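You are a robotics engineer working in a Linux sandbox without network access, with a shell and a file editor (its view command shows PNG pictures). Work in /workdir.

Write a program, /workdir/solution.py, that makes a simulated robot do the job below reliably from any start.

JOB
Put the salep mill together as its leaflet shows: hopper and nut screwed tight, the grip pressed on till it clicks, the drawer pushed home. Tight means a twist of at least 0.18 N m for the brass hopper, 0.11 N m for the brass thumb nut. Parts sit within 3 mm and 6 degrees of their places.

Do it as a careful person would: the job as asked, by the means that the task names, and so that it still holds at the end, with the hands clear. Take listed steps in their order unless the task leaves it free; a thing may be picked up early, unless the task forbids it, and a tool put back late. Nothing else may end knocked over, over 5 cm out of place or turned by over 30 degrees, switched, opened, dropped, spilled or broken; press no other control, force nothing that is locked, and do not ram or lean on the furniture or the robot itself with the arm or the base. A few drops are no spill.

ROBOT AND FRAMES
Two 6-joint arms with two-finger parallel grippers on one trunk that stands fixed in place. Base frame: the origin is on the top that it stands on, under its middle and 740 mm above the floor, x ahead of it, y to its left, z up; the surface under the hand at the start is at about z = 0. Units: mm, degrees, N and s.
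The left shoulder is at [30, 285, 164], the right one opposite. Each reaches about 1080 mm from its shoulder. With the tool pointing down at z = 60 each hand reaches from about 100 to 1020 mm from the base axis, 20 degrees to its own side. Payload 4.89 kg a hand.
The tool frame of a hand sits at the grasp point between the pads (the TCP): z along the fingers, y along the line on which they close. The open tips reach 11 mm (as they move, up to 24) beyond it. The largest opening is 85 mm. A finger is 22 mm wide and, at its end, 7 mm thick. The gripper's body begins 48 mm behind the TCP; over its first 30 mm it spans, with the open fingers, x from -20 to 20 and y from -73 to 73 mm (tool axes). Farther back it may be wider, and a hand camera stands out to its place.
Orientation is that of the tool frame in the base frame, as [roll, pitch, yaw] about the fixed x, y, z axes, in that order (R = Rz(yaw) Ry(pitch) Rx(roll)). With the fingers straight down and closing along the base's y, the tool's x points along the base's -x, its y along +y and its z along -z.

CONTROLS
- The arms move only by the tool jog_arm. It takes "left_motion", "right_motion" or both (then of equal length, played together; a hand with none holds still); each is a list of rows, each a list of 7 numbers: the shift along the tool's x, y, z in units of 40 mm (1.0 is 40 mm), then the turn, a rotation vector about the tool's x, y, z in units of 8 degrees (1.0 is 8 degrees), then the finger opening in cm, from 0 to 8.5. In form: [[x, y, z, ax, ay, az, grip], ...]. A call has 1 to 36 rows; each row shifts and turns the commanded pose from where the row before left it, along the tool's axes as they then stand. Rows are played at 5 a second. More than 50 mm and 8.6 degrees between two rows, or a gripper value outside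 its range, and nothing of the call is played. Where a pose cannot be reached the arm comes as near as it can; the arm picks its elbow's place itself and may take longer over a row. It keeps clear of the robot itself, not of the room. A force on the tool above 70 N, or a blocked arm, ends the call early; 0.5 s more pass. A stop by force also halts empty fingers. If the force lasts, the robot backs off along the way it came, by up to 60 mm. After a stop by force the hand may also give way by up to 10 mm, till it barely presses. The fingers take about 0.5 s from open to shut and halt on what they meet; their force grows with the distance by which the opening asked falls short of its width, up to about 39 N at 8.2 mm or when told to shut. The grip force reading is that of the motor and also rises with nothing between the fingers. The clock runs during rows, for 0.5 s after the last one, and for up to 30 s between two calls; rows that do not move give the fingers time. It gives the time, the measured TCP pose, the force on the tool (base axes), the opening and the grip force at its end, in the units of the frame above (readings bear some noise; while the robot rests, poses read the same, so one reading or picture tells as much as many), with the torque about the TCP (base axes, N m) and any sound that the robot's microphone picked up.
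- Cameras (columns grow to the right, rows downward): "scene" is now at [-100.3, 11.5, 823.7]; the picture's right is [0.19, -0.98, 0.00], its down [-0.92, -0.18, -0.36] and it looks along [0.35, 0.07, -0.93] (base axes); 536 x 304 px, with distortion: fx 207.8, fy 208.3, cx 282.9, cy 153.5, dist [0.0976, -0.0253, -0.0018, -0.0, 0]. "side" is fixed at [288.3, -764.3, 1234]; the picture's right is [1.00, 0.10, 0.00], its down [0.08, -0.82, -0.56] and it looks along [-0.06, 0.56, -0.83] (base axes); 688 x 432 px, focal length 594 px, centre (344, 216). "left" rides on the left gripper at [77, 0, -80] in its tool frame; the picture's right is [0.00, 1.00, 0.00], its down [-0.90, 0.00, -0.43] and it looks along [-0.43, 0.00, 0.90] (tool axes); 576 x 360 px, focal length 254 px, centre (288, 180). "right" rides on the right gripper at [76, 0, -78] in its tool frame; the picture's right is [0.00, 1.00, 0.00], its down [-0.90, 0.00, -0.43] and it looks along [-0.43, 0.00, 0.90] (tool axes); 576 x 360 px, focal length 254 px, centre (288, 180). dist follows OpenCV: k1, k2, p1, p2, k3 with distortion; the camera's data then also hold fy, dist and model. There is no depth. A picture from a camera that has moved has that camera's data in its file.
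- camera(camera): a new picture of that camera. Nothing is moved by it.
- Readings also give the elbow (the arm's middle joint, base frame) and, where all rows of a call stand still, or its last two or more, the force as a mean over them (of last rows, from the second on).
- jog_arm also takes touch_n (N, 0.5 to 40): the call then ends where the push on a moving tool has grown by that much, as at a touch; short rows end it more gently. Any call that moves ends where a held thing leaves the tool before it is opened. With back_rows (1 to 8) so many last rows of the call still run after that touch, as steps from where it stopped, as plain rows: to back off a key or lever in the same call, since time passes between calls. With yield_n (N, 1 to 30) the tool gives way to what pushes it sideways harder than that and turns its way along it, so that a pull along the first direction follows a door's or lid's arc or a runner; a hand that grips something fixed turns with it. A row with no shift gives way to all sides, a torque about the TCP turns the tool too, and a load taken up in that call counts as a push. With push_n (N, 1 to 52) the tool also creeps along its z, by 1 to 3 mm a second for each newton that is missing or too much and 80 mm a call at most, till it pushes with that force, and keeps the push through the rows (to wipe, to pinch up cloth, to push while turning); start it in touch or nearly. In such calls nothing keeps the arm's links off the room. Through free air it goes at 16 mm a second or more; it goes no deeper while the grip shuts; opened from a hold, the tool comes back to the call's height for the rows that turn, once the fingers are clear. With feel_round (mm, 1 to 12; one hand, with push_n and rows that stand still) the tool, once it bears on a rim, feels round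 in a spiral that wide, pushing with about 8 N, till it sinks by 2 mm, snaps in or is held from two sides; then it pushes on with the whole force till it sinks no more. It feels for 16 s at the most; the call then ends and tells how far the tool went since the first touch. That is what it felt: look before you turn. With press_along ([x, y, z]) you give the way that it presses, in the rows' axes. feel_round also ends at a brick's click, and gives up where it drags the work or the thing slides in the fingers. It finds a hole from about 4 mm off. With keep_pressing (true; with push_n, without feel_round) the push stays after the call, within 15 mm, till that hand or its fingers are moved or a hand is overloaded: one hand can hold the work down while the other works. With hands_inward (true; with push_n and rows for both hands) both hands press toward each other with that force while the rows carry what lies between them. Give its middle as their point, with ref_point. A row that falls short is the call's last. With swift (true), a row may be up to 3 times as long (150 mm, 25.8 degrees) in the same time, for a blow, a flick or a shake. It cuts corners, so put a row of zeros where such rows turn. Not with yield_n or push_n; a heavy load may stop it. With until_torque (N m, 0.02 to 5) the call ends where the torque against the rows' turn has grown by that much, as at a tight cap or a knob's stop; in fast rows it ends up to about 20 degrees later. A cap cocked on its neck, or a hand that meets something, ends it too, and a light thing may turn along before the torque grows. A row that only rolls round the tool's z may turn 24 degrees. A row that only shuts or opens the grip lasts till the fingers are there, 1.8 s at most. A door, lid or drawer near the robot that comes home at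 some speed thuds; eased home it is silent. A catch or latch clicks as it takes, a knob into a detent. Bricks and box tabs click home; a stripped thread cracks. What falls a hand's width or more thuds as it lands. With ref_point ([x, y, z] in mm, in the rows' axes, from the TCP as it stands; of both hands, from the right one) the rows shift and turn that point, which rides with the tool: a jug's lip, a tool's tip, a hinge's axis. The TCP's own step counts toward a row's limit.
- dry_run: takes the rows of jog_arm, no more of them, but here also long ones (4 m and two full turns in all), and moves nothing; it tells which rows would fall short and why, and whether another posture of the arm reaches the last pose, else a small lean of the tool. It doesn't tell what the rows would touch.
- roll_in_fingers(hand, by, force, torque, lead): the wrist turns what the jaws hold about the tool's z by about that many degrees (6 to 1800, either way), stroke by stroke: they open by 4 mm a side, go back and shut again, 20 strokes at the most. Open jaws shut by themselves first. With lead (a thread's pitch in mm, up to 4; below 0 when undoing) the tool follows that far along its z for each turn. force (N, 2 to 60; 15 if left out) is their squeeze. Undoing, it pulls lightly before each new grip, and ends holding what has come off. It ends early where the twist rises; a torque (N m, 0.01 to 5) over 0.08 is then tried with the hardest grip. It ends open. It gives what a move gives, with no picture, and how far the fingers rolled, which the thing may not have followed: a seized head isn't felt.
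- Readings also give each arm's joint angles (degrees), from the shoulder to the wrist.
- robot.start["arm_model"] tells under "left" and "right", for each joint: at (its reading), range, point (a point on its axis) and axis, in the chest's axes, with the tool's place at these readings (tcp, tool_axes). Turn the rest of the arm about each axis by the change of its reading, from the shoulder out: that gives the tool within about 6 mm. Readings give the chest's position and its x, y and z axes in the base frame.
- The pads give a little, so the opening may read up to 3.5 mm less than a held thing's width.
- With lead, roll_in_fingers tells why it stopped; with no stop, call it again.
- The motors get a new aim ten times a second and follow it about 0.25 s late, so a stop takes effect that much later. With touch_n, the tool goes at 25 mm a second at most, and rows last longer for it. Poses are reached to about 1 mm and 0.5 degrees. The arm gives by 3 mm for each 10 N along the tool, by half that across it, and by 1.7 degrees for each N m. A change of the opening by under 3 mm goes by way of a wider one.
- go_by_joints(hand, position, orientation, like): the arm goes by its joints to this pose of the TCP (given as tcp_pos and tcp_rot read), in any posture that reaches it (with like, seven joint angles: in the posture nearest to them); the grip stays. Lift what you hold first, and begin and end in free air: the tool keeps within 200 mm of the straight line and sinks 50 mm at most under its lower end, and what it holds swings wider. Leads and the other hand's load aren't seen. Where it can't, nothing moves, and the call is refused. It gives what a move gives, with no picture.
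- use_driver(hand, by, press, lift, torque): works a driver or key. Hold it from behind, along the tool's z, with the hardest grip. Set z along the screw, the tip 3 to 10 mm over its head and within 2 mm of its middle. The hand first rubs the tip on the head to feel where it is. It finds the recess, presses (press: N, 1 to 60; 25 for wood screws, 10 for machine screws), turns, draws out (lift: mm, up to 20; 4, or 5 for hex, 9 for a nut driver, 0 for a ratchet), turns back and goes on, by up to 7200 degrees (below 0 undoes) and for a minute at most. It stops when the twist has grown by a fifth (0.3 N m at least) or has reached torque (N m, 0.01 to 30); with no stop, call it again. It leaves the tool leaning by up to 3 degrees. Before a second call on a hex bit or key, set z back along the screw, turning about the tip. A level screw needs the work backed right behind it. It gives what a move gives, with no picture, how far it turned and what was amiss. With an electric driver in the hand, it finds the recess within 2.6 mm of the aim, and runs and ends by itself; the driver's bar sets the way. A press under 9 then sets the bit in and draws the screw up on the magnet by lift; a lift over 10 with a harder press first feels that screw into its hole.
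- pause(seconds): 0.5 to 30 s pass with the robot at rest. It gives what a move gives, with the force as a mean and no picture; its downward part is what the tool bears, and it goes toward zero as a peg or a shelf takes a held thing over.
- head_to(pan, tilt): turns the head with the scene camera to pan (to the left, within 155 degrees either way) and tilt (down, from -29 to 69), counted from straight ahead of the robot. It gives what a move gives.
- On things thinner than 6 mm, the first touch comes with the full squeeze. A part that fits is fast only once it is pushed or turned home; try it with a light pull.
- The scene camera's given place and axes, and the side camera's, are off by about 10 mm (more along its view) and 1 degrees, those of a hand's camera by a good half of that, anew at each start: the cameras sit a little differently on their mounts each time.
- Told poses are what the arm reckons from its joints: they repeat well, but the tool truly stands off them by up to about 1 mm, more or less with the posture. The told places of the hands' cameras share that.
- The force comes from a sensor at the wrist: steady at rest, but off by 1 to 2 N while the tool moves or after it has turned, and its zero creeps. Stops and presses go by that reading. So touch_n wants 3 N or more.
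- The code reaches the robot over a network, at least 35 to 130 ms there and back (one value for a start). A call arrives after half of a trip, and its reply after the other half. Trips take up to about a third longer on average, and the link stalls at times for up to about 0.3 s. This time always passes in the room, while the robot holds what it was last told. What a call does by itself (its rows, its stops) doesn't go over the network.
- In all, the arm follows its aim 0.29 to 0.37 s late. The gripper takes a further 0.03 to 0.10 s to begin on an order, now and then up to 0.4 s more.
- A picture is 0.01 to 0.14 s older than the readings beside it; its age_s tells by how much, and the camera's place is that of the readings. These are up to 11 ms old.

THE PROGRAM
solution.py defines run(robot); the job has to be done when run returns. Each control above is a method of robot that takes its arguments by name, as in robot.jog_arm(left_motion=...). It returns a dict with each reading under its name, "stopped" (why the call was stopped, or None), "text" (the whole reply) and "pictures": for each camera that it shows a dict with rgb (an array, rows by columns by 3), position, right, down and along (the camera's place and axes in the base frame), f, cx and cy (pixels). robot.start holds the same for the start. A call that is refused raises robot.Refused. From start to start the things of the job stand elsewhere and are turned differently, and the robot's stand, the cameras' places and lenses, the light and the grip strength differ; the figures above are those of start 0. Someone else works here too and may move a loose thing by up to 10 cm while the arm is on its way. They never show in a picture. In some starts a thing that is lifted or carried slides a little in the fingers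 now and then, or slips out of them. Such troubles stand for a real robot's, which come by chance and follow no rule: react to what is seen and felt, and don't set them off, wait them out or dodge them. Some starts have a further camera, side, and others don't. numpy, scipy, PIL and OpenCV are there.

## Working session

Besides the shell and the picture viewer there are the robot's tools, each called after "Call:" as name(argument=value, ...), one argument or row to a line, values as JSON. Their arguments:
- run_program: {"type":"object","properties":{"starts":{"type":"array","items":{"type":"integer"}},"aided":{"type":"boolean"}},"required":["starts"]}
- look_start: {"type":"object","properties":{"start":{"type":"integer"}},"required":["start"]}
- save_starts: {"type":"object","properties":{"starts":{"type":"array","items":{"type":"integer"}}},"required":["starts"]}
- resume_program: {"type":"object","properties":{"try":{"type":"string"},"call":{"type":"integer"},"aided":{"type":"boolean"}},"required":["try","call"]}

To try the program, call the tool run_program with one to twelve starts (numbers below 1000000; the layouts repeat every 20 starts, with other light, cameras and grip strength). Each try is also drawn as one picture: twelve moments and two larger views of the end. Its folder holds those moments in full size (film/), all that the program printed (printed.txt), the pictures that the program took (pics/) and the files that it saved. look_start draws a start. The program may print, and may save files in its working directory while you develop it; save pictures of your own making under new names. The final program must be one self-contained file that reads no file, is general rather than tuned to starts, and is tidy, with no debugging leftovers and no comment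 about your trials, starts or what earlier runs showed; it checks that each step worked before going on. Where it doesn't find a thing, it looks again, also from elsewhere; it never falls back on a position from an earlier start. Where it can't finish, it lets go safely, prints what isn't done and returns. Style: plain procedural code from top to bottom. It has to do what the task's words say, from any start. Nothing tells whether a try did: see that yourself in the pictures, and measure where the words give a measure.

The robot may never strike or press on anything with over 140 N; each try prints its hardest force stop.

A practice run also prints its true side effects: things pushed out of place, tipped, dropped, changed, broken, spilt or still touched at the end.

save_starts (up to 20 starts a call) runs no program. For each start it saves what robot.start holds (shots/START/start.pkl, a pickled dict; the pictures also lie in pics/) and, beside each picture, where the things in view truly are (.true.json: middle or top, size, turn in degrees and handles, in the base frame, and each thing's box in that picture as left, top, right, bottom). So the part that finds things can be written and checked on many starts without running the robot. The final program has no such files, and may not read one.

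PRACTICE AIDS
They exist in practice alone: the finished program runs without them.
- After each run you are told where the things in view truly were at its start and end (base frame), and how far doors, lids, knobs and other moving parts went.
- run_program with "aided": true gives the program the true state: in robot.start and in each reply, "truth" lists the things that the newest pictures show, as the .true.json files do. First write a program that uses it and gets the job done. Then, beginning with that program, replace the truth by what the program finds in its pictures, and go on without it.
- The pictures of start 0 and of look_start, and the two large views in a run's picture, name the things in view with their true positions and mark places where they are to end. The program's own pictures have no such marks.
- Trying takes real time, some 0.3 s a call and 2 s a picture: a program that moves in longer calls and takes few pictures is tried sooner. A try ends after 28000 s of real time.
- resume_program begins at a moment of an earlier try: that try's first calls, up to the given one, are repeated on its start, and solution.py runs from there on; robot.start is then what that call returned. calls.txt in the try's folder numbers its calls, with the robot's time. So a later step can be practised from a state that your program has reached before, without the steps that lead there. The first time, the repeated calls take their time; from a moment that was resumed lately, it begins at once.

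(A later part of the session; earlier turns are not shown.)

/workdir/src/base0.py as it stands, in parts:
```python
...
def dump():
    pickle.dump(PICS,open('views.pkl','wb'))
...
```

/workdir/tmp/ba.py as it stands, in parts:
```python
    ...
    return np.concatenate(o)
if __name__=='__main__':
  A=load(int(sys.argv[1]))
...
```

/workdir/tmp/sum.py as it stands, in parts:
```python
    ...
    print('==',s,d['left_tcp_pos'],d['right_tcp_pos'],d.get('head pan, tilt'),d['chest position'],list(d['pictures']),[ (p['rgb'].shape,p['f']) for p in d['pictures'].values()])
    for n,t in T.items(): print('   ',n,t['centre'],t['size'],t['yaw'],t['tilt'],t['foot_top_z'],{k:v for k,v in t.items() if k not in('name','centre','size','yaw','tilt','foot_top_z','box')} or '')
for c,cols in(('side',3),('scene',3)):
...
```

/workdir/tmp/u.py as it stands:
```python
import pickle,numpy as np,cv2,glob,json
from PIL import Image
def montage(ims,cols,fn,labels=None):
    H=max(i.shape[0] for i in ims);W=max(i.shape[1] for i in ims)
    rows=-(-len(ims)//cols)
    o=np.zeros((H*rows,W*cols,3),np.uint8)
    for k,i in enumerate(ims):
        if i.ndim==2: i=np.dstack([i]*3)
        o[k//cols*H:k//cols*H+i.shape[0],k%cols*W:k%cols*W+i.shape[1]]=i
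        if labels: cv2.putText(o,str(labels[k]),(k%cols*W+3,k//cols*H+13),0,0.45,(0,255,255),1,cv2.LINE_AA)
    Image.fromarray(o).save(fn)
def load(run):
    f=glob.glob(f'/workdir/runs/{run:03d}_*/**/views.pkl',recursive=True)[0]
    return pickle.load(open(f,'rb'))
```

```bash
cd /workdir; grep -v -e '^viewer' -e '^cal' -e '^show' runs/006_start18/printed.txt | cut -c1-150 | head -42; cd tmp; python3 -c "
from u import *
V=load(6)
last=None
for i,v in enumerate(V):
    c=[t['centre'] for t in v['truth'] if t['name']=='mill box']
    if c and c!=last: print(i,v['tag'],c); last=c
print([(i,v['tag']) for i,v in enumerate(V) if 'high' in v['tag']])
def g(a): return (255*(a/255.)**0.6).astype(np.uint8)
ids=[i for i,v in enumerate(V) if v['tag'].endswith('side')]+[i for i,v in enumerate(V) if v['tag'].endswith('held')]
ims=[cv2.resize(g(V[i]['rgb'][0:220,178:398] if k<7 else V[i]['rgb'][110:330,178:398]),None,fx=1.6,fy=1.6,interpolation=cv2.INTER_CUBIC) for k,i in enumerate(ids)]
montage(ims,5,'m.png',ids)
"
```

```text
fix 47.8 [350.1, 399.8, 299.7] [179.9, -0.2, -179.8] [-0.1, -0.1, -0.2] 85.1 0.0 None
fix 49.2 [350.1, 399.8, 299.7] [179.9, -0.2, -179.8] [-0.2, 0.1, -0.1] 85.1 0.1 None
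fix 50.5 [349.4, 400.4, 300.4] [-179.8, 0.2, 179.6] [-0.1, 0.2, 0.1] 85.1 0.0 None
fix 51.8 [350.3, 399.7, 300.3] [179.9, -0.2, -179.9] [-0.2, 0.0, 0.2] 85.1 0.0 None
fix 53.1 [349.4, 400.4, 299.1] [179.9, -0.2, -179.9] [-0.1, -0.4, 0.2] 85.1 0.1 None
fix 54.4 [350.2, 399.8, 300.2] [-179.8, 0.2, -179.9] [-0.1, -0.2, -0.3] 85.1 0.1 None
zero 55.6 [350.2, 399.8, 300.2] [-179.8, 0.2, -179.9] [-0.3, -0.2, -0.3] 85.1 0.0 None
zero 56.7 [350.2, 399.8, 300.2] [-179.8, 0.2, -179.9] [-0.1, -0.4, -0.2] 85.1 0.0 None
zero 57.8 [350.2, 399.8, 300.2] [-179.8, 0.2, -179.9] [-0.2, -0.2, -0.4] 85.1 0.0 None
zero 58.9 [350.2, 399.8, 300.2] [-179.8, 0.2, -179.9] [-0.2, -0.2, -0.5] 85.1 0.0 None
0.2 59.8 [350.2, 399.8, 300.2] [-179.8, 0.2, -179.9] [0.0, -0.3, -0.4] 85.1 0.1 None
0.2 60.8 [350.7, 400.6, 300.3] [-179.8, 0.2, -179.9] [0.1, -0.4, -0.2] 85.1 0.0 None
0.2 61.7 [350.7, 400.6, 300.2] [-179.8, 0.2, -179.9] [-0.1, -0.3, -0.4] 85.1 0.1 None
0.2 62.6 [350.7, 400.5, 300.2] [-179.8, 0.2, -179.9] [-0.5, -0.4, -0.3] 85.1 0.0 None
0.2 63.5 [350.7, 400.6, 300.2] [-179.8, 0.2, -179.9] [-0.1, -0.1, -0.4] 85.1 0.1 None
0.2 64.4 [350.7, 400.5, 300.2] [-179.8, 0.2, -179.9] [-0.5, -0.3, -0.3] 85.1 0.1 None
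pause 65.5 [350.7, 400.5, 300.2] [-179.8, 0.2, -179.9] [-0.4, -0.2, 0.0] 85.1 0.1 None
pause 66.5 [350.7, 400.5, 300.2] [-179.8, 0.2, -179.9] [-0.2, -0.2, 0.0] 85.1 0.0 None
pause 67.5 [350.7, 400.5, 300.2] [-179.8, 0.2, -179.9] [-0.5, -0.2, 0.0] 85.1 0.1 None
burr spindle 76.4 [195.4, 49.9, 92.2] [-179.8, -0.3, -179.8] [-1.0, 0.2, 0.5] 12.2 25.3 None
burr spindle 79.2 [195.0, 49.7, 250.0] [179.9, 0.1, 179.7] [-0.3, 0.1, -1.3] 12.2 24.6 None
STOP stopped in row 7 (left hand): the force on the tool changed by as much as was asked; the commanded pose now lies on the row's line, as far along 
set 112.2 [195.0, 49.6, 92.9] [179.9, 0.1, 180.0] [0.3, 0.1, 0.7] 12.2 25.0 stopped in row 7 (left hand): the force on the tool changed by as much as 
ring burr 123.7 [382.5, 334.8, 37.7] [-180.0, -0.1, 179.9] [0.3, 0.1, -0.2] 39.1 24.4 None
ring burr 126.9 [381.1, 335.2, 248.8] [-180.0, -0.1, 179.9] [-0.1, 0.4, -2.2] 39.1 24.4 None
STOP stopped in row 7 (left hand): the force on the tool changed by as much as was asked; the commanded pose now lies on the row's line, as far along 
set 161.4 [381.8, 334.8, 38.1] [-179.9, 0.2, -179.7] [0.5, -0.1, 0.8] 39.1 24.9 stopped in row 7 (left hand): the force on the tool changed by as much
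brass hopper 172.1 [358.2, 211.5, 70.6] [179.7, 0.1, -179.6] [-0.6, 0.3, 2.5] 58.1 24.6 None
brass hopper 175.4 [358.2, 211.2, 250.0] [-179.8, 0.0, -180.0] [0.2, 0.1, -1.9] 58.1 25.1 None
STOP stopped in row 7 (left hand): the force on the tool changed by as much as was asked; the commanded pose now lies on the row's line, as far along 
set 208.5 [358.0, 210.7, 71.1] [179.8, 0.1, 179.8] [0.2, 0.1, 0.5] 58.1 25.2 stopped in row 7 (left hand): the force on the tool changed by as much as
hopper cover 220.6 [468.3, 88.1, 38.0] [-180.0, 0.1, 90.0] [4.1, -0.1, 0.5] 18.6 24.6 None
hopper cover 223.9 [469.6, 88.0, 249.8] [-180.0, 0.1, 90.0] [4.2, -0.3, -1.2] 18.6 25.0 None
STOP stopped in row 7 (left hand): the force on the tool changed by as much as was asked; the commanded pose now lies on the row's line, as far along 
set 256.5 [469.3, 87.6, 38.4] [-180.0, -0.2, 90.0] [0.2, -0.5, 0.2] 18.2 24.6 stopped in row 7 (left hand): the force on the tool changed by as much a
mill crank 270.0 [252.9, -112.8, 43.6] [-179.5, 0.2, -156.1] [-4.4, 2.3, 18.2] 0.0 15.2 None
STOP stopped in row 3 (left hand): the held thing left the tool; the commanded pose is now the measured one
mill crank 272.8 [251.8, -110.0, 248.9] [-179.9, 0.1, -156.1] [-4.7, 0.1, -1.5] 0.0 17.6 None
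STOP stopped in row 4 (left hand): the force on the tool changed by as much as was asked; the commanded pose now lies on the row's line, as far along 
set 307.0 [252.0, -112.7, 43.9] [-179.8, -0.3, -156.3] [-0.3, 0.0, 0.9] 0.0 17.5 stopped in row 4 (left hand): the force on the tool changed by as muc
brass thumb nut 318.1 [423.7, -260.0, 28.5] [179.8, 0.0, 179.8] [0.9, 0.1, 0.7] 25.8 24.7 None
brass thumb nut 321.3 [424.7, -258.4, 250.0] [179.8, 0.0, 179.8] [1.1, 0.1, -1.1] 25.8 24.5 None
0 cal [[294.0, 86.0, 40.0]]
[(10, 'burr spindle high'), (16, 'ring burr high'), (22, 'brass hopper high'), (28, 'hopper cover high'), (34, 'mill crank high'), (40, 'brass thumb nut high'), (46, 'wooden grip high')]
```

View /workdir/tmp/m.png

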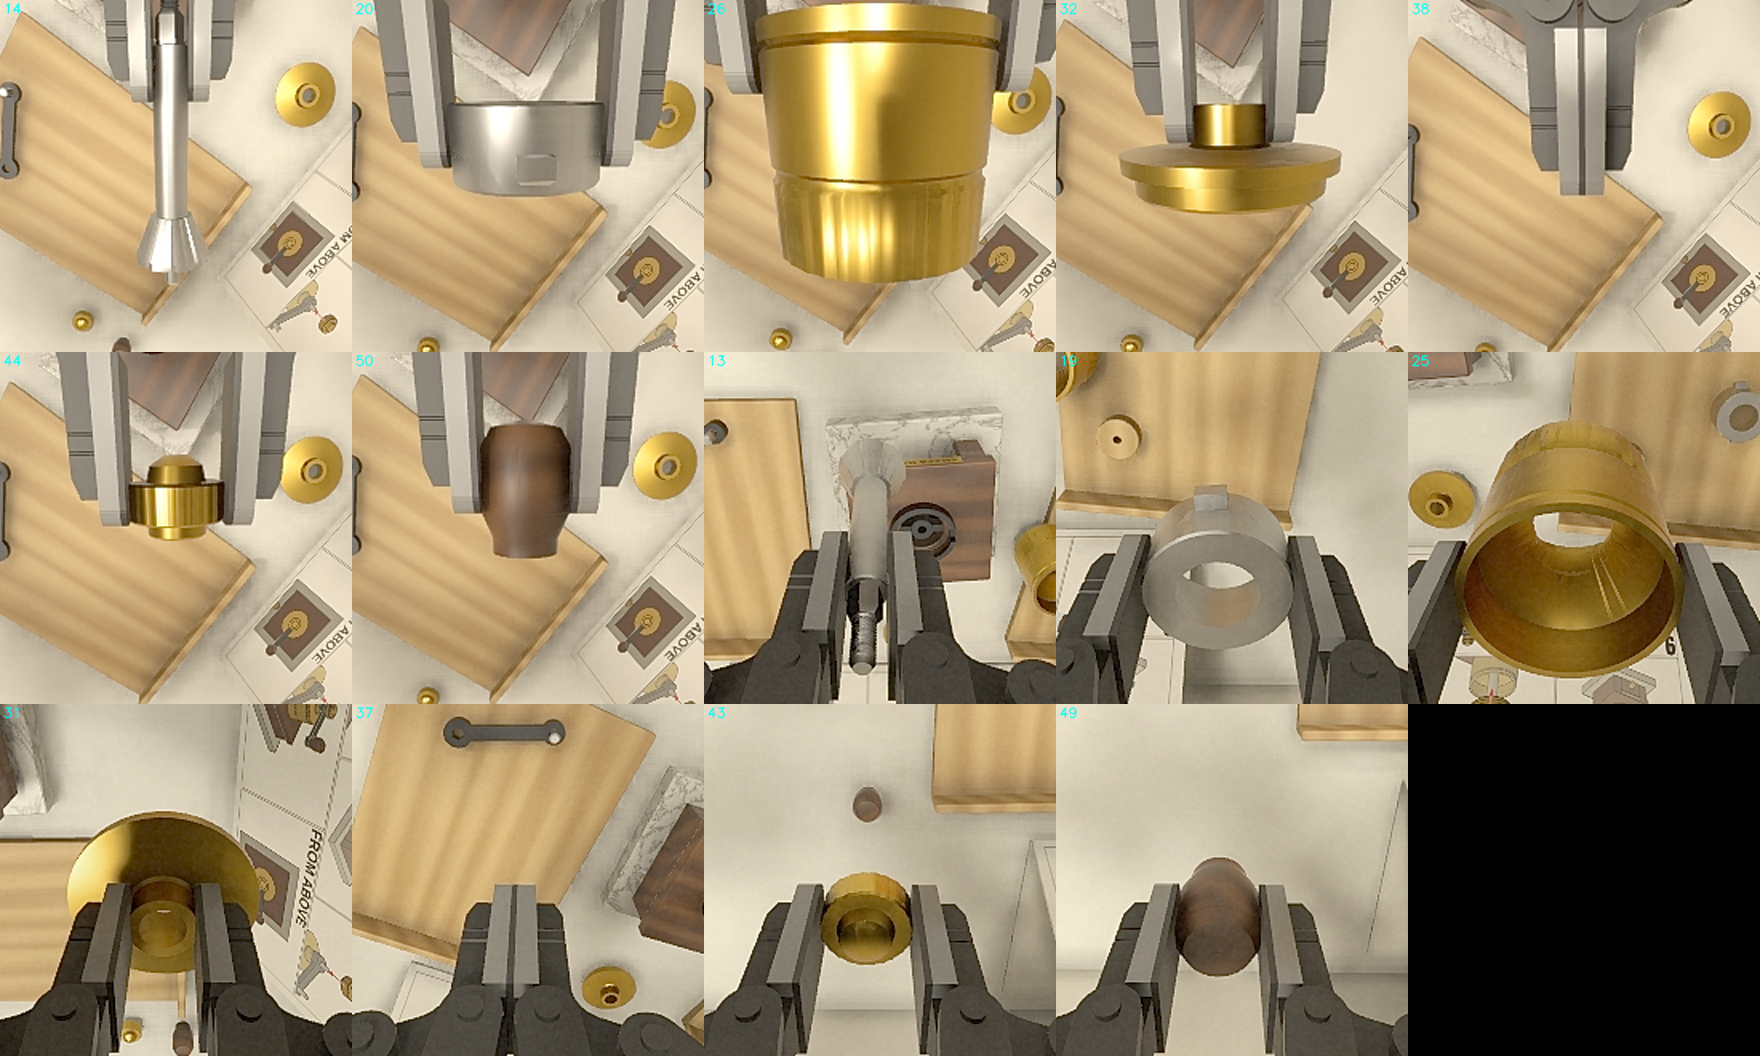

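```bash
cd /workdir/tmp; python3 -c "
from u import *
V=load(6)
def g(a): return (255*(a/255.)**0.6).astype(np.uint8)
ids=[i for i,v in enumerate(V) if v['tag'].endswith('under') and 'crank' not in v['tag']]
ims=[cv2.resize(g(V[i]['rgb'][125:235,233:343]),None,fx=2.5,fy=2.5,interpolation=cv2.INTER_CUBIC) for k,i in enumerate(ids)]
montage(ims,6,'m.png',ids)
"
```

```text
(no output)
```

View /workdir/tmp/m.png

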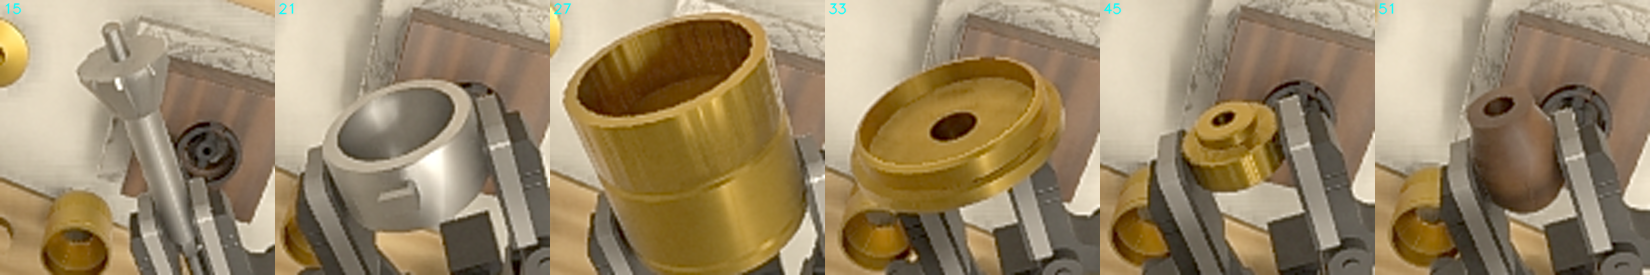

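```bash
cd /workdir && cat > src/a_geom.py <<'E'
import cv2
import numpy as np
from scipy import ndimage
from scipy.spatial import cKDTree
from scipy.spatial.transform import Rotation

# ---------------------------------------------------------------- poses (4 x 4 matrices; mm, degrees)

UP = np.array([0.0, 0.0, 1.0])


def shift(x=0.0, y=0.0, z=0.0):
    pose = np.eye(4)
    pose[:3, 3] = x, y, z
    return pose


def turn(x=0.0, y=0.0, z=0.0):
    """The pose of a rotation vector."""
    pose = np.eye(4)
    pose[:3, :3] = cv2.Rodrigues(np.radians(np.array([x, y, z], float)))[0]
    return pose


def inv(pose):
    return np.linalg.inv(pose)


def unit(v):
    v = np.asarray(v, float)
    return v / np.maximum(np.linalg.norm(v, axis=-1, keepdims=True), 1e-9)


def apply(pose, points):
    return np.asarray(points) @ pose[:3, :3].T + pose[:3, 3]


def rotvec(pose):
    return Rotation.from_matrix(pose[:3, :3]).as_rotvec(degrees=True)


def wrap(angle, period=360.0):
    return (angle + period / 2) % period - period / 2


def heading(v):
    return float(np.degrees(np.arctan2(v[1], v[0])))


def tilt(pose):
    return float(np.degrees(np.arccos(np.clip(pose[2, 2], -1, 1))))


def nudged(pose, x, about=(0, 0, 0)):
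    """The pose shifted by x[:3] and turned by x[3:6] (outer axes) about one of its own points."""
    centre = apply(pose, about)
    return shift(*(centre + x[:3])) @ turn(*x[3:6]) @ shift(*-centre) @ pose


# ---------------------------------------------------------------- solids and their outlines

SIDES = 48


def in_polygon(corners, u, v):
    inside = np.zeros(u.shape, bool)
    for (u0, v0), (u1, v1) in zip(corners, np.roll(corners, -1, axis=0)):
        if v0 != v1:
            inside ^= ((v0 > v) != (v1 > v)) & (u < u0 + (v - v0) * (u1 - u0) / (v1 - v0))
    return inside


def arc(radius, first=0.0, last=360.0 - 360.0 / SIDES, count=SIDES):
    angles = np.radians(np.linspace(first, last, count))
    return radius * np.c_[np.cos(angles), np.sin(angles)]


def lathe(stuff, profile, pose=np.eye(4)):
    """A turned solid; the profile lists (radius, height) up the outside and down the inside."""
    profile = np.array(profile, float)
    rings = np.array([np.c_[arc(max(r, 1e-3)), np.full(SIDES, z)] for r, z in profile])
    return dict(stuff=stuff, pose=pose, rings=rings,
                inside=lambda p: in_polygon(profile, np.hypot(p[:, 0], p[:, 1]), p[:, 2]))


def prism(stuff, corners, low, high, pose=np.eye(4)):
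    """An outline (counter-clockwise) drawn up from one height to another."""
    corners = np.array(corners, float)
    side = unit(np.roll(corners, -1, axis=0) - corners)
    inset = corners + 1e-2 * (side + np.roll(side, 1, axis=0)) @ [[0, 1], [-1, 0]]
    rings = np.array([np.c_[c, np.full(len(c), z)]
                      for c, z in ((inset, low), (corners, low), (corners, high), (inset, high))])
    return dict(stuff=stuff, pose=pose, rings=rings, capped=True,
                inside=lambda p: in_polygon(corners, p[:, 0], p[:, 1]) & (p[:, 2] >= low) & (p[:, 2] < high))


def block(stuff, x0, x1, y0, y1, low, high):
    return prism(stuff, [(x0, y0), (x1, y0), (x1, y1), (x0, y1)], low, high)


def edges_of(solid, gap):
    """Points along a solid's edges, each with its direction and the normals of its two faces."""
    a = apply(solid["pose"], solid["rings"])
    b, c = np.roll(a, -1, axis=1), np.roll(a, -1, axis=0)
    normal = unit(np.cross(np.roll(c, -1, axis=1) - a, c - b))
    real = np.ptp(a, axis=1).max(axis=1) > 0.1
    if solid.get("capped"):
        real[[0, -1]] = False
    rows = []
    for i in np.flatnonzero(real):
        walked = 0.0
        for j in range(a.shape[1]):
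            length = np.linalg.norm(b[i, j] - a[i, j])
            count = int((walked + length) / gap + 0.37) - int(walked / gap + 0.37)
            walked += length
            sides = [(b[i, j], normal[i - 1, j], count)]
            if real[(i + 1) % len(real)]:
                sides.append((c[i, j], normal[i, j - 1], int(np.linalg.norm(c[i, j] - a[i, j]) / gap + 0.37)))
            for end, other, count in sides:
                rows += [(a[i, j] + (k + 0.5) / count * (end - a[i, j]), end - a[i, j], normal[i, j], other)
                         for k in range(count)]
    return rows


def shape(solids, gap=1.5, cell=0.5):
    """All that is needed to look for a thing and to keep clear of it."""
    point, along, one, other = map(np.array, zip(*[row for s in solids for row in edges_of(s, gap)]))
    corners = np.vstack([apply(s["pose"], s["rings"].reshape(-1, 3)) for s in solids])
    low, high = corners.min(axis=0), corners.max(axis=0)
    origin = low - 2.5 * cell
    size = np.ceil((high - low) / cell).astype(int) + 6
    stuff = np.zeros(size, np.uint8)
    for s in solids:
        own = apply(s["pose"], s["rings"].reshape(-1, 3))
        span = tuple(slice(int(a), int(b) + 2) for a, b in zip((own.min(axis=0) - origin) / cell,
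                                                               (own.max(axis=0) - origin) / cell))
        centres = origin + cell * np.mgrid[span].reshape(3, -1).T
        stuff[span][s["inside"](apply(inv(s["pose"]), centres)).reshape(stuff[span].shape)] = s["stuff"]
    core = ndimage.binary_erosion(stuff > 0)
    skin = np.argwhere((stuff > 0) & ~core)
    skin = skin[np.unique((skin * cell / (2 * gap)).astype(int), axis=0, return_index=True)[1]]
    return dict(point=point, along=unit(along), one=one, other=other, sharp=(one * other).sum(axis=1) < 0.8,
                core=core, origin=origin, cell=cell, middle=(low + high) / 2,
                radius=np.linalg.norm(corners - (low + high) / 2, axis=1).max(),
                skin=origin + cell * skin, stuff=stuff[tuple(skin.T)])


def hidden(thing, points, eye):
    """Which points the thing hides from the eye (all in its own frame)."""
    ray = unit(eye - points)
    nearest = ((thing["middle"] - points) * ray).sum(axis=1)
    miss = np.linalg.norm(points + ray * nearest[:, None] - thing["middle"], axis=1)
    near = (miss < thing["radius"]) & (nearest > -thing["radius"])
    steps = np.maximum(nearest[near, None] - thing["radius"], 1.0) + np.arange(0, 2 * thing["radius"], 2.5 * thing["cell"])
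    index = (points[near, None] - thing["origin"] + ray[near, None] * steps[..., None]) / thing["cell"] + 0.5
    index = np.ravel_multi_index(np.moveaxis(index.astype(int), -1, 0), thing["core"].shape, mode="clip")
    near[near] = thing["core"].ravel()[index].any(axis=1)
    return near


def outline(thing, eye):
    """The numbers of the edge points that show from the eye, and which of them are on a silhouette."""
    ray = eye - thing["point"]
    one, other = (thing["one"] * ray).sum(axis=1) > 0, (thing["other"] * ray).sum(axis=1) > 0
    shown = np.flatnonzero((one != other) | (thing["sharp"] & one))
    shown = shown[~hidden(thing, thing["point"][shown], eye)]
    return shown, (one != other)[shown]
E
cat > tmp/fitdims.py <<'E'
import sys;sys.path.insert(0,'/workdir/src');sys.path.insert(0,'/workdir/tmp')
from a_geom import *
from u import *
WALNUT,WOOD,BRASS,STEEL,IRON,STONE=range(1,7)
F=253.5
MOUNT=shift(77,0,-80)@turn(0,-25.52,0)@turn(0,0,90)
def T4(pr):
    T=np.eye(4);T[:3,3]=pr[0];T[:3,:3]=pr[1];return T
def feat(rgb):
    l=np.log(rgb.astype(np.float32)+12)
    lum=l.mean(2)
    return np.dstack([lum,1.5*(l[...,0]-l[...,1]),1.0*(l[...,1]-l[...,2])]).astype(np.float32)
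def proj(T,p):
    q=apply(T,p);return q[:,:2]/q[:,2:]*F+[287.5,179.5]
def match(img,uv,n,reach):
    s=np.arange(-reach-1,reach+1.01,0.5)
    t=n[:,::-1]*[1,-1]
    prof=0
    for k in(-1,0,1):
        m=(uv[:,None]+k*t[:,None]+s[None,:,None]*n[:,None]).astype(np.float32)
        prof=prof+cv2.remap(img,m[...,0],m[...,1],cv2.INTER_CUBIC,borderMode=cv2.BORDER_REPLICATE)/3
    g=np.linalg.norm(prof[:,2:]-prof[:,:-2],axis=2)
    g=ndimage.gaussian_filter1d(g,0.8,axis=1)
    a,b,c=g[:,:-2],g[:,1:-1],g[:,2:]
    pk=(b>=a)&(b>c)
    off=s[2:-2]+0.25*(a-c)/np.minimum(a-2*b+c,-1e-9)
    w=pk*b**2/(b**2+0.05**2)
    sc=w*np.sqrt(b)*np.exp(-0.5*(s[2:-2]/(reach/2))**2)
    k=sc.argmax(1);i=np.arange(len(k))
    return np.where(w[i,k]>0,off[i,k],0),w[i,k]
def box(d):
    up=np.degrees(np.arcsin(d['slot']/d['ro']));ui=np.degrees(np.arcsin(d['slot']/d['ri']))
    half=np.vstack([arc(d['ro'],up,180-up,22),arc(d['ri'],180-ui,ui,22)])
    b,o,p=d['body'],d['open'],d['plate']
    return [block(STONE,-d['base'],d['base'],-d['base'],d['base'],0,d['zb']),
      prism(WALNUT,[(-b,-b),(-o,-b),(-o,40),(o,40),(o,-b),(b,-b),(b,b),(-b,b)],d['zb'],d['zu']),
      block(WALNUT,-p,p,-p,p,d['zu'],d['zt']),
      block(BRASS,-d['lab'],d['lab'],-p-.3,-p,d['l0'],d['l1']),
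      lathe(IRON,[(d['ri'],d['zt']),(d['ro'],d['zt']),(d['ro'],d['zs']),(d['ri'],d['zs'])]),
      prism(IRON,half,d['zt'],d['top']),prism(IRON,-half,d['zt'],d['top'])]
def boss(d):
    return [lathe(IRON,[(d['rh'],d['z']-.01),(d['rb'],d['z']-.01),(d['rb'],d['z']),(d['rh'],d['z'])])]
def hexa(af,a=0): return arc(af/3**.5,a,a+300,6)
def spindle(d):
    return [lathe(STEEL,[(0,0),(d['rp'],0),(d['rp'],d['z1']),(d['rc'],d['z1']),(d['rd'],d['z2']),(d['rs'],d['z2']),(d['rs'],d['z3']),(0,d['z3'])]),
      prism(STEEL,hexa(d['af'],d['ha']),d['z3'],d['z4']),lathe(STEEL,[(0,d['z4']),(d['rt'],d['z4']),(d['rt'],d['top']),(0,d['top'])])]
def ring(d):
    return [lathe(STEEL,[(d['rb'],0),(d['ro'],0),(d['ro'],d['top']),(d['ri'],d['top']),(d['rw'],d['zw'])]),
      block(STEEL,d['ro']-.3,d['lx'],-d['ly'],d['ly'],d['l0'],d['l1']),block(STEEL,-d['lx'],-d['ro']+.3,-d['ly'],d['ly'],d['l0'],d['l1'])]
def hopper(d):
    return [lathe(BRASS,[(d['rb'],0),(d['rk'],0),(d['rk'],d['zk']),(d['ro'],d['zk']+1),(d['ro'],d['top']),(d['ri'],d['top']),(d['ri'],d['zf']),(d['rh'],d['zh']),(d['rh'],20),(d['rb'],20)])]
def cover(d):
    return [lathe(BRASS,[(d['rli'],0),(d['rl'],0),(d['rl'],d['z1']),(d['ro'],d['z1']),(d['ro'],d['z2']),(d['rb'],d['z3']),(d['rb'],d['top']),(d['rh'],d['top']),(d['rh'],d['z1']),(d['rli'],d['z1'])])]
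def nut(d):
    return [lathe(BRASS,[(0,8),(d['rh'],8),(d['rh'],0),(d['rb'],0),(d['rb'],d['z1']),(d['ro'],d['z1']),(d['ro'],d['z2']),(d['rc'],d['z2']),(d['rd'],d['z3']),(3.5,d['top']-.7),(0,d['top'])])]
def grip(d):
    return [lathe(WALNUT,[(0,16),(d['rh'],16),(d['rh'],0),(d['r0'],0),(d['r1'],4),(d['r2'],d['z2']),(d['r3'],d['z3']),(d['r4'],d['z4']),(0,d['top'])])]
def crank(d):
    L=d['L'];w=d['w']
    a=np.degrees(np.arcsin(w/d['r0']));b=np.degrees(np.arcsin(w/d['r1']))
    return [lathe(IRON,[(0,0),(d['r0'],0),(d['r0'],d['h']),(0,d['h'])]),prism(IRON,hexa(d['af'],d['ha']),d['h']-.01,d['h']),
      prism(IRON,np.vstack([[(9.5,w),(9.5,-w)],arc(d['r1'],-180+b,180-b,36)+[L,0]]),d['a0'],d['a1']),
      lathe(STEEL,[(0,d['a1']),(d['rp'],d['a1']),(d['rp'],d['top']),(0,d['top'])],shift(L))]
def drawer(d):
    x,y,h,t,tf=d['x'],d['y'],d['h'],d['t'],d['tf']
    return [prism(WOOD,[(-x,-y),(x,-y),(x,y),(-x,y),(-x,-y+1e-3),(-x+t,-y+tf+1e-3),(-x+t,y-d['tb']),(x-t,y-d['tb']),(x-t,-y+tf),(-x+t,-y+tf)],0,h),
      block(WOOD,-x+t,x-t,-y+tf,y-d['tb'],0,d['fl']),
      lathe(BRASS,[(0,0),(d['rs'],0),(d['rs'],d['k0']),(d['rk'],d['k0']),(d['rk'],d['k1']),(0,d['k1'])],shift(0,-y,d['zk'])@turn(90,0,0))]
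def tip(g): return 11+57.15*(np.sqrt(1-(g/114.3-0.095)**2)-0.761)
def pad(d):
    return [block(STEEL,-d['x'],d['x'],d['y0'],d['y1'],d['z0'],d['z1'])]
D=dict(box=dict(base=70,zb=18,body=50,open=30,plate=52,zu=60,zt=70,ri=20,ro=24,zs=74,slot=5.5,top=80,lab=30,l0=61,l1=69),
 boss=dict(z=62,rb=8.5,rh=3.5),
 spindle=dict(rp=2.5,z1=10,rc=14,z2=28,rd=7.5,rs=6,z3=85,af=8,ha=0,z4=93,rt=2.8,top=106),
 ring=dict(rb=15.5,ro=19.5,top=20,ri=10,rw=10,zw=12,lx=24,ly=4.5,l0=4,l1=10),
 hopper=dict(rb=24.5,rk=28,zk=20,ro=28,top=55,ri=25,zf=42,rh=11,zh=24),
 cover=dict(rli=22.5,rl=24.5,z1=5,ro=28,z2=9,rb=9,z3=13,top=22,rh=6.5),
 nut=dict(rh=3,rb=7,z1=4,ro=12.5,z2=13,rc=7,rd=6.5,z3=18,top=20.5),
 grip=dict(rh=3.5,r0=8,r1=8.5,r2=11.5,z2=13,r3=12,z3=26,r4=9,z4=31,top=32.5),
 crank=dict(L=71,w=6,r0=11,r1=9,h=9,af=8.5,ha=0,a0=1,a1=9,rp=3.5,top=25),
 drawer=dict(x=29,y=45,h=34,t=4,tf=5,tb=4,fl=4,rs=3.5,k0=9,k1=18,rk=8,zk=17),
 pad=dict(x=11,y0=0,y1=4,z0=-37.5,z1=0))
def pts(n,d,gap=1.5):
    return np.array([r[0] for s in globals()[n](d) for r in edges_of(s,gap)])
def solve(obs,x,prior,free,reaches,verbose=True):
    """obs: (name, view, fn(x)->cam_from_model)"""
    keys=[(n,k) for n in free for k in free[n]]
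    d0={nk:D[nk[0]][nk[1]] for nk in keys}
    for it,reach in enumerate(reaches):
        act=keys if reach<=4 else []
        if it==0 or act:
            sh={n:shape(globals()[n](D[n]),cell=1 if n=='box' else .5) for n in set(o[0] for o in obs) if n!='boss'}
            if any(o[0]=='boss' for o in obs):
                rows=[r for s in boss(D['boss']) for r in edges_of(s,1.5)]
                sh['boss']=dict(point=np.array([r[0] for r in rows]),along=unit([r[1] for r in rows]))
        dP={}
        for n,k in act:
            for e in(1e-5,-1e-5):
                q=pts(n,{**D[n],k:D[n][k]+e})
                if len(q)==len(sh[n]['point']) and abs(q-sh[n]['point']).max()<1e-2: dP[n,k]=(q-sh[n]['point'])/e;break
            else: dP[n,k]=0*sh[n]['point']
        JJ=[];RR=[];WW=[];out=[]
        for n,v,fn in obs:
            if 'feat' not in v: v['feat']=feat(v['rgb'])
            T=fn(x);s=sh[n]
            i=outline(s,inv(T)[:3,3])[0] if n!='boss' else np.flatnonzero(abs((s['along']*unit(s['point']*[1,1,0])).sum(1))<.3)
            uv=proj(T,s['point'][i]);ok=(uv>4).all(1)&(uv<[571,355]).all(1)
            if n!='pad':
              for Tp in v.get('pads',lambda x:[])(x):
                ok&=~hidden(FING,apply(inv(Tp)@T,s['point'][i]),inv(Tp)[:3,3])
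            i=i[ok];uv=uv[ok];P=s['point'][i]
            if len(i)==0: out.append((v,uv,uv,np.zeros(0)));continue
            t=proj(T,P+.01*s['along'][i])-uv;nn=unit(t[:,::-1]*[1,-1])
            off,w=match(v['feat'],uv,nn,reach)
            J=np.zeros((len(i),len(x)+len(act)))
            for k in range(len(x)):
                y=x.copy();y[k]+=1e-3;T2=fn(y)
                if abs(T2-T).max()>1e-12: J[:,k]=((proj(T2,P)-uv)*nn).sum(1)/1e-3
            for k,nk in enumerate(act):
                if nk[0]==n: J[:,len(x)+k]=((proj(T,P+1e-3*dP[nk][i])-uv)*nn).sum(1)/1e-3
            JJ.append(J);RR.append(off);WW.append(w);out.append((v,uv,uv+nn*off[:,None],w))
        J=np.vstack(JJ);r=np.concatenate(RR);w0=np.concatenate(WW)
        pr=np.r_[1/np.array(prior,float)**2,[1/(1. if k!='ha' else 20.)**2 for n,k in act]]*4
        cur=np.r_[x,[D[n][k]-d0[n,k] for n,k in act]]
        dx=np.zeros(J.shape[1])
        for _ in range(6):
            w=w0/(1+((r-J@dx)/max(.4,reach/5))**2)
            dx=np.linalg.solve(J.T@(J*w[:,None])+np.diag(pr),J.T@(w*r)-pr*cur)
        x=x+dx[:len(x)]
        for k,(n,kk) in enumerate(act): D[n][kk]+=dx[len(x)+k]
    if verbose:
        print('med res',np.median(abs(r-J@dx)[w0>.3]).round(2),'frac',(w0*(abs(r-J@dx)<1)).mean().round(2))
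        for n in free: print(n,{k:round(float(v),2) for k,v in D[n].items()})
    return x,out
FING=shape([block(IRON,-12,12,-1,12,-60,1)],cell=1)
def draw(out,fn,cols=4,size=400):
    ims=[]
    by={}
    for v,uv,m,w in out: by.setdefault(id(v),[v,[],[]]);by[id(v)][1].append(uv);by[id(v)][2].append(w*(np.linalg.norm(uv-m,axis=1)<1))
    for v,uv,w in by.values():
        uv=np.vstack(uv);w=np.concatenate(w)
        if not len(uv): continue
        c=(uv.min(0)+uv.max(0))/2;k=size/(np.ptp(uv,axis=0).max()+16)
        A=np.array([[k,0,size/2-k*c[0]],[0,k,size/2-k*c[1]]])
        im=cv2.warpAffine((255*(v['rgb']/255.)**.6).astype(np.uint8),A,(size,size),flags=cv2.INTER_CUBIC)
        for p,ww in zip(uv@A[:,:2].T+A[:,2],w): cv2.circle(im,tuple(np.round(p*16).astype(int).tolist()),14,(0,255,0) if ww>.3 else (255,0,0),-1,cv2.LINE_AA,4)
        ims.append(im)
    montage(ims,cols,fn)
def padT(g): return [shift(0,g/2,tip(g)),turn(0,0,180)@shift(0,g/2,tip(g))]
def mount(c): return MOUNT@shift(*c[:3])@turn(*c[3:6])
def tr(v,name):
    t=[t for t in v['truth'] if t['name']==name][0]
    return shift(*t['centre'][:2],t['foot_top_z'][0])@turn(0,0,t['yaw'])
if __name__=='__main__':
    A=load(5);B=load(6)
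    # x: camA(6) boxA(6) camBl(6) boxBl(6) camBr(6) boxBr(6)
    x=np.zeros(36);x[:6]=[5.3,-2.6,-.9,-.07,.96,.23]
    obs=[]
    for k,vs in enumerate([A[2:12],B[0:5],B[5:10]]):
        for v in vs:
            b=tr(v,'mill box')
            fn=lambda x,v=v,k=k,b=b: inv(T4(v['tcp'])@mount(x[12*k:]))@nudged(b,x[12*k+6:],(0,0,70))
            v['pads']=lambda x,v=v,k=k:[inv(mount(x[12*k:]))@p for p in padT(v['opening'])]
            obs+=[('box',v,fn)]
    pri=[5,5,5,1,1,1,5,5,.5,.3,.3,3]*3
    x,out=solve(obs,x,pri,{'box':[k for k in D['box'] if k!='top']},[24,16,12,8,6,6,4,4,3,3,2,2])
    print(x.reshape(-1,6).round(2))
    obs2=[('boss',o[1],o[2]) for o in obs[:7]]
    for z in(56,59,62,65,68):
        D['boss']=dict(z=z,rb=8.5,rh=3.5)
        _,o2=solve([(n,v,lambda y,f=f:f(x)) for n,v,f in obs2],np.zeros(1),[1],{'boss':list(D['boss'])},[4,4,4,4,4,3,3,2])
    draw([out[i] for i in(1,5,7,8,10,16)],'m.png',3,500)
    pickle.dump((x,D),open('cal.pkl','wb'))
E
cd tmp; time python3 fitdims.py
```

```text
med res 0.34 frac 0.82
box {'base': 69.57, 'zb': 21.23, 'body': 49.69, 'open': 31.73, 'plate': 52.49, 'zu': 59.55, 'zt': 69.91, 'ri': 20.58, 'ro': 24.24, 'zs': 70.92, 'slot': 5.49, 'top': 80.0, 'lab': 29.95, 'l0': 62.04, 'l1': 69.72}
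[[ 5.56 -2.94 -0.52 -0.16  0.9   0.22]
 [-0.22  0.11 -0.52 -0.01  0.05  0.22]
 [ 2.47 -3.15  7.36 -0.23  0.42 -0.68]
 [-0.03 -0.49  0.31  0.02 -0.28 -0.08]
 [-0.08 -1.16  0.57  0.1   0.25  0.42]
 [ 0.05 -0.53 -0.41  0.04 -0.19 -0.12]]
med res 0.53 frac 0.64
boss {'z': 59.06, 'rb': 8.58, 'rh': 3.65}
med res 0.42 frac 0.64
boss {'z': 59.57, 'rb': 8.57, 'rh': 3.59}
med res 0.44 frac 0.65
boss {'z': 60.32, 'rb': 8.64, 'rh': 3.44}
med res 0.4 frac 0.84
boss {'z': 69.62, 'rb': 8.44, 'rh': 3.28}
med res 0.3 frac 0.91
boss {'z': 70.63, 'rb': 8.2, 'rh': 3.23}
real	0m15.355s
user	0m16.332s
sys	0m0.672s
```

View /workdir/tmp/m.png

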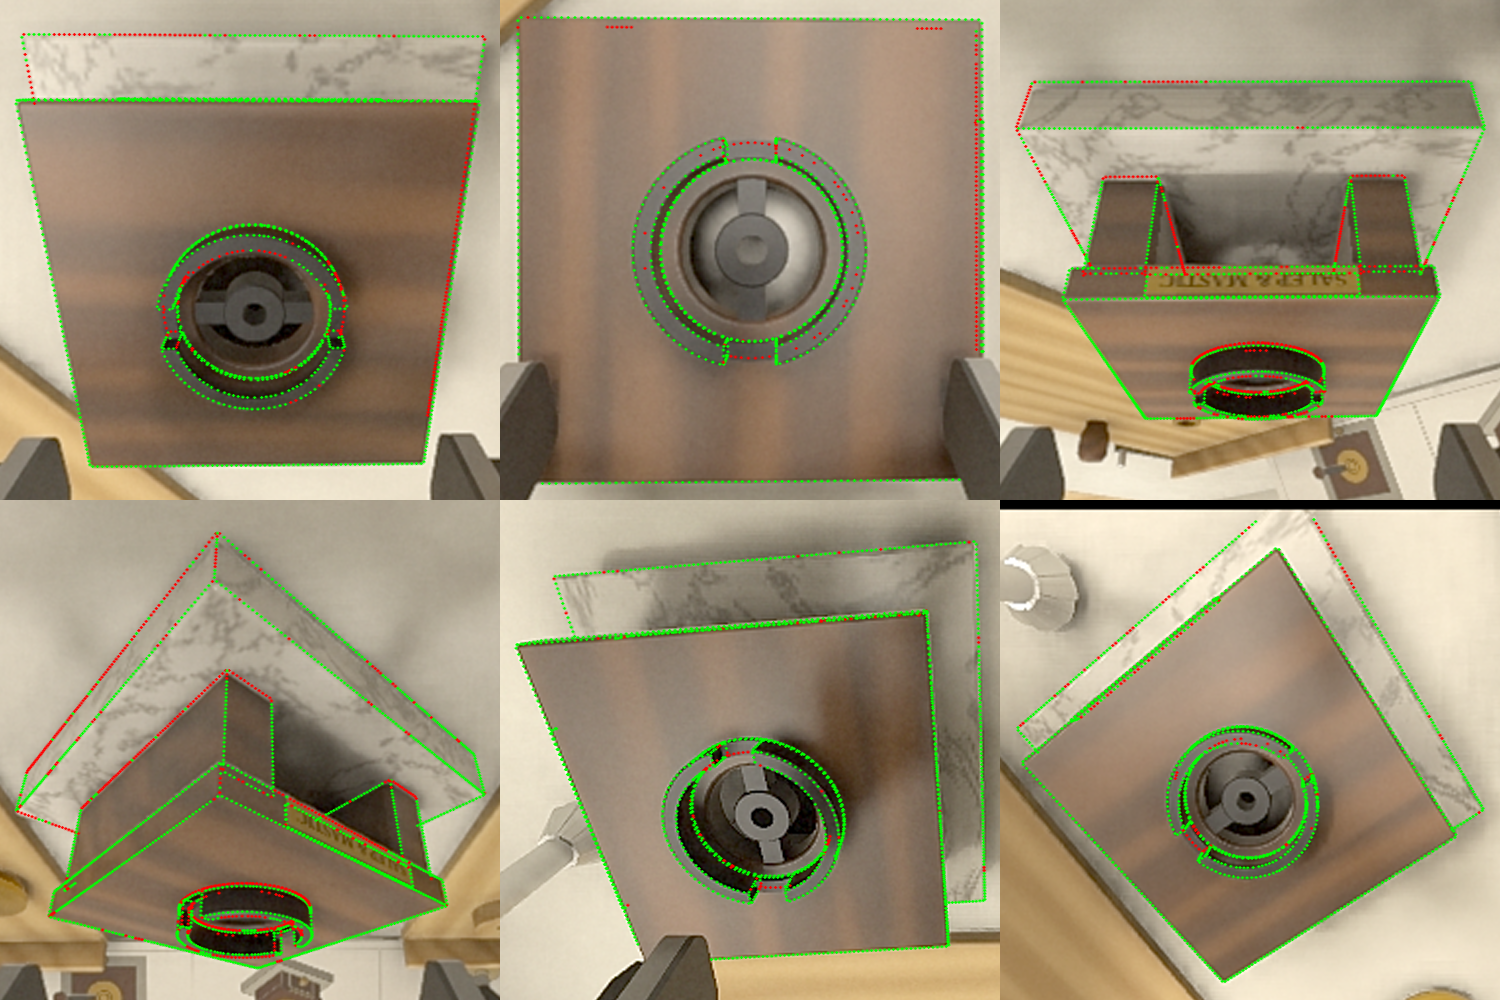

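```bash
cd /workdir/tmp && python3 - <<'E'
s=open('fitdims.py').read()
s=s.replace("""    l=np.log(rgb.astype(np.float32)+12)
    lum=l.mean(2)
    return np.dstack([lum,1.5*(l[...,0]-l[...,1]),1.0*(l[...,1]-l[...,2])]).astype(np.float32)""","""    return rgb.astype(np.float32)+12""")
s=s.replace("""    g=np.linalg.norm(prof[:,2:]-prof[:,:-2],axis=2)""","""    g=np.linalg.norm(((prof[:,2:]-prof[:,:-2])/prof.mean(1,keepdims=True))@np.array([[1/3,1.5,0],[1/3,-1.5,1],[1/3,0,-1]]),axis=2)""")
s=s.replace("zb=18,body=50,open=30","zb=22,body=50,open=32").replace("for z in(56,59,62,65,68)","for z in(70,72)")
open('fitdims.py','w').write(s)
E
python3 fitdims.py; cat > fd2.py <<'E'
from fitdims import *
import fitdims
X,DD=pickle.load(open('cal.pkl','rb'));D.update(DD)
A=load(5);B=load(6)
def setcam(vs,c):
    for v in vs:
        v['mount']=mount(c);v['cam']=T4(v['tcp'])@mount(c)
        v['pads']=lambda x,v=v:[inv(v['mount'])@p for p in padT(v['opening'])]
setcam([v for v in A if v['hand']=='left'],X[:6]);setcam([v for v in B if v['hand']=='left'],X[12:]);setcam([v for v in B if v['hand']=='right'],X[24:])
# pads
for vs in([A[1],A[19]],[A[43]],[A[45]],[A[47]],[A[49]],[B[46]],[B[47]],[B[37]]):
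    obs=[]
    for v in vs:
        for p in padT(v['opening']): obs.append(('pad',v,lambda x,v=v,p=p:inv(v['mount'])@shift(x[0],x[1],0)@p))
    D['pad']=dict(x=11,y0=0,y1=4,z0=-37.5,z1=0)
    x,o=solve(obs,np.zeros(2),[2,2],{'pad':['x','y0','y1','z0','z1']},[8,6,4,4,4,3,2],False)
    print(v['opening'],x.round(2),{k:round(float(v),2) for k,v in D['pad'].items()})
OUT=[]
names={'spindle':'burr spindle','ring':'ring burr','hopper':'brass hopper','cover':'hopper cover','nut':'brass thumb nut','grip':'wooden grip','crank':'mill crank','drawer':'powder drawer'}
for n,N in names.items():
    obs=[];x=np.zeros(24);pri=[2,2,.4,.3,.3,2]*2+[3,3,3,2,2,2]*2
    off={'crank':shift(-34.5),'drawer':shift(0,9)}.get(n,np.eye(4))
    tab=[v for v in B if v['tag'] in(N+' hover',N+' at',N+' high')] if n!='drawer' else [B[22]]
    for v in tab:
        b=tr(v,N)@off;obs.append((n,v,lambda x,v=v,b=b:inv(v['cam'])@nudged(b,x[:6])))
    for v in A:
        if v['tag'].startswith(N) and v['hand']=='left':
            b2=tr(v,N)@off;obs.append((n,v,lambda x,v=v,b=b2:inv(v['cam'])@nudged(b,x[6:])))
    if n not in('crank','drawer'):
        hold=inv(T4(tab[-1]['tcp']))@b
        v=[v for v in B if v['tag']==N+' held'][0]
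        obs.append((n,v,lambda x,v=v,hold=hold:inv(v['mount'])@nudged(hold,x[12:])))
        for v in B:
            if v['tag'] in(N+' under',N+' side'):
                obs.append((n,v,lambda x,v=v,hold=hold:inv(v['cam'])@shift(*x[18+3*('side' in v['tag']):][:3])@T4(v['other'])@nudged(hold,x[12:])))
    x,o=solve(obs,x,pri,{n:list(D[n])},[8,6,4,4,4,4,4,3,3,2,2])
    print(x.reshape(-1,6).round(1).tolist())
    OUT+=[o[-2]] if n not in('crank','drawer') else [o[-1]]
    if n in('spindle','hopper','ring','drawer'): OUT+=[o[-3] if n!='drawer' else o[1]]
draw(OUT,'m.png',4,440)
E
time python3 fd2.py
```

```text
med res 0.32 frac 0.82
box {'base': 69.5, 'zb': 21.38, 'body': 49.68, 'open': 31.89, 'plate': 52.51, 'zu': 59.37, 'zt': 69.82, 'ri': 20.56, 'ro': 24.24, 'zs': 70.6, 'slot': 5.45, 'top': 80.0, 'lab': 30.07, 'l0': 61.86, 'l1': 69.64}
[[ 5.53 -2.93 -0.38 -0.15  0.91  0.24]
 [-0.22  0.1  -0.41  0.    0.05  0.2 ]
 [ 2.54 -2.93  7.68 -0.15  0.39 -0.63]
 [ 0.03 -0.49  0.2   0.06 -0.25 -0.12]
 [-0.14 -1.2   0.75  0.09  0.28  0.37]
 [ 0.07 -0.57 -0.41  0.05 -0.21 -0.07]]
med res 0.32 frac 0.89
boss {'z': 70.57, 'rb': 8.07, 'rh': 3.28}
med res 0.33 frac 0.89
boss {'z': 70.69, 'rb': 8.06, 'rh': 3.28}
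85.1 [1.47 0.09] {'x': 11.93, 'y0': -0.1, 'y1': 4.94, 'z0': -37.4, 'z1': -0.31}
60.3 [1.61 0.03] {'x': 12.24, 'y0': -0.03, 'y1': 4.91, 'z0': -37.37, 'z1': -0.23}
40.3 [ 0.01 -0.03] {'x': 10.91, 'y0': 0.06, 'y1': 4.07, 'z0': -37.32, 'z1': -0.13}
20.4 [-0.01 -0.04] {'x': 10.88, 'y0': 0.02, 'y1': 3.91, 'z0': -37.32, 'z1': -0.09}
0.0 [ 0.21 -0.48] {'x': 10.89, 'y0': 0.02, 'y1': 5.9, 'z0': -37.65, 'z1': 0.03}
85.1 [1.48 0.09] {'x': 12.0, 'y0': -0.15, 'y1': 4.72, 'z0': -37.4, 'z1': -0.2}
39.9 [ 0.06 -0.02] {'x': 10.88, 'y0': 0.06, 'y1': 4.36, 'z0': -37.44, 'z1': -0.12}
0.0 [-0.08  0.59] {'x': 10.95, 'y0': 0.04, 'y1': 5.05, 'z0': -37.53, 'z1': -0.05}
med res 0.34 frac 0.77
spindle {'rp': 2.65, 'z1': 11.44, 'rc': 14.2, 'z2': 29.03, 'rd': 7.7, 'rs': 5.96, 'z3': 83.7, 'af': 8.06, 'ha': 30.22, 'z4': 92.59, 'rt': 2.93, 'top': 104.66}
[[0.5, 0.1, -0.0, 0.1, -0.1, 0.1], [-0.3, -0.0, -0.0, 0.0, -0.1, 0.1], [-0.1, -0.2, 0.2, -0.0, 0.2, -0.1], [1.3, -0.9, 0.3, 0.4, -0.1, -1.6]]
med res 0.37 frac 0.83
ring {'rb': 15.57, 'ro': 19.7, 'top': 19.8, 'ri': 10.9, 'rw': 9.73, 'zw': 12.05, 'lx': 24.12, 'ly': 4.26, 'l0': 4.27, 'l1': 9.3}
[[0.4, -0.4, -0.0, -0.0, 0.1, 0.6], [0.0, 0.0, 0.0, 0.0, 0.0, 0.0], [-0.3, -0.3, 0.2, -0.3, -0.3, -0.1], [1.1, 0.4, -1.3, 0.3, 0.3, -0.1]]
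med res 0.22 frac 0.93
hopper {'rb': 24.69, 'rk': 28.75, 'zk': 20.9, 'ro': 28.95, 'top': 54.9, 'ri': 26.4, 'zf': 42.0, 'rh': 12.8, 'zh': 23.82}
[[0.0, -0.6, 0.2, 0.1, -0.2, 0.2], [-0.1, 0.1, -0.0, 0.0, -0.0, 0.2], [0.5, 0.8, 0.0, -0.3, -0.0, 0.1], [1.0, 0.3, -0.2, 0.8, -0.5, -0.7]]
med res 0.23 frac 0.88
cover {'rli': 23.54, 'rl': 25.86, 'z1': 6.12, 'ro': 28.97, 'z2': 10.13, 'rb': 9.98, 'z3': 12.64, 'top': 21.7, 'rh': 6.59}
[[-0.3, -0.7, 0.3, -0.1, -0.1, 0.0], [0.0, 0.0, 0.0, 0.0, 0.0, 0.0], [-0.6, -0.5, -0.5, -0.3, -0.0, 0.1], [0.7, 0.5, -1.2, 0.9, -0.0, -1.5]]
med res 0.23 frac 0.87
nut {'rh': 3.05, 'rb': 7.37, 'z1': 4.23, 'ro': 12.82, 'z2': 13.21, 'rc': 7.84, 'rd': 7.05, 'z3': 17.81, 'top': 20.43}
[[0.1, -0.6, -0.0, 0.0, -0.0, 0.0], [0.0, 0.0, 0.0, 0.0, 0.0, 0.0], [0.4, 0.1, -0.6, -1.4, -0.3, 0.0], [1.4, 0.0, -0.1, 0.8, -0.0, -0.9]]
med res 0.29 frac 0.87
grip {'rh': 3.85, 'r0': 8.92, 'r1': 9.28, 'r2': 11.71, 'z2': 12.8, 'r3': 11.95, 'z3': 25.73, 'r4': 9.05, 'z4': 30.95, 'top': 32.5}
[[-0.1, -0.9, -0.0, -0.0, 0.0, -0.0], [0.0, 0.0, 0.0, 0.0, 0.0, 0.0], [0.8, 0.4, -1.3, -0.4, -1.1, 0.0], [-0.0, 0.9, -0.5, -0.3, 0.6, 0.1]]
med res 0.24 frac 0.83
crank {'L': 71.98, 'w': 5.71, 'r0': 11.12, 'r1': 9.15, 'h': 9.03, 'af': 8.43, 'ha': -4.96, 'a0': 1.55, 'a1': 8.57, 'rp': 3.95, 'top': 24.54}
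[[0.9, -0.9, -0.1, -0.0, -0.1, 0.3], [0.0, 0.0, 0.0, 0.0, 0.0, 0.0], [0.0, 0.0, 0.0, 0.0, 0.0, 0.0], [0.0, 0.0, 0.0, 0.0, 0.0, 0.0]]
med res 0.34 frac 0.74
drawer {'x': 28.35, 'y': 44.42, 'h': 33.58, 't': 3.15, 'tf': 3.22, 'tb': 3.22, 'fl': 4.17, 'rs': 3.74, 'k0': 10.3, 'k1': 17.43, 'rk': 7.74, 'zk': 17.36}
[[-0.1, -0.3, 0.0, -0.1, -0.1, 0.0], [-0.8, -0.2, -0.1, 0.1, 0.1, 0.2], [0.0, 0.0, 0.0, 0.0, 0.0, 0.0], [0.0, 0.0, 0.0, 0.0, 0.0, 0.0]]
real	0m33.112s
user	0m43.631s
sys	0m1.586s
```

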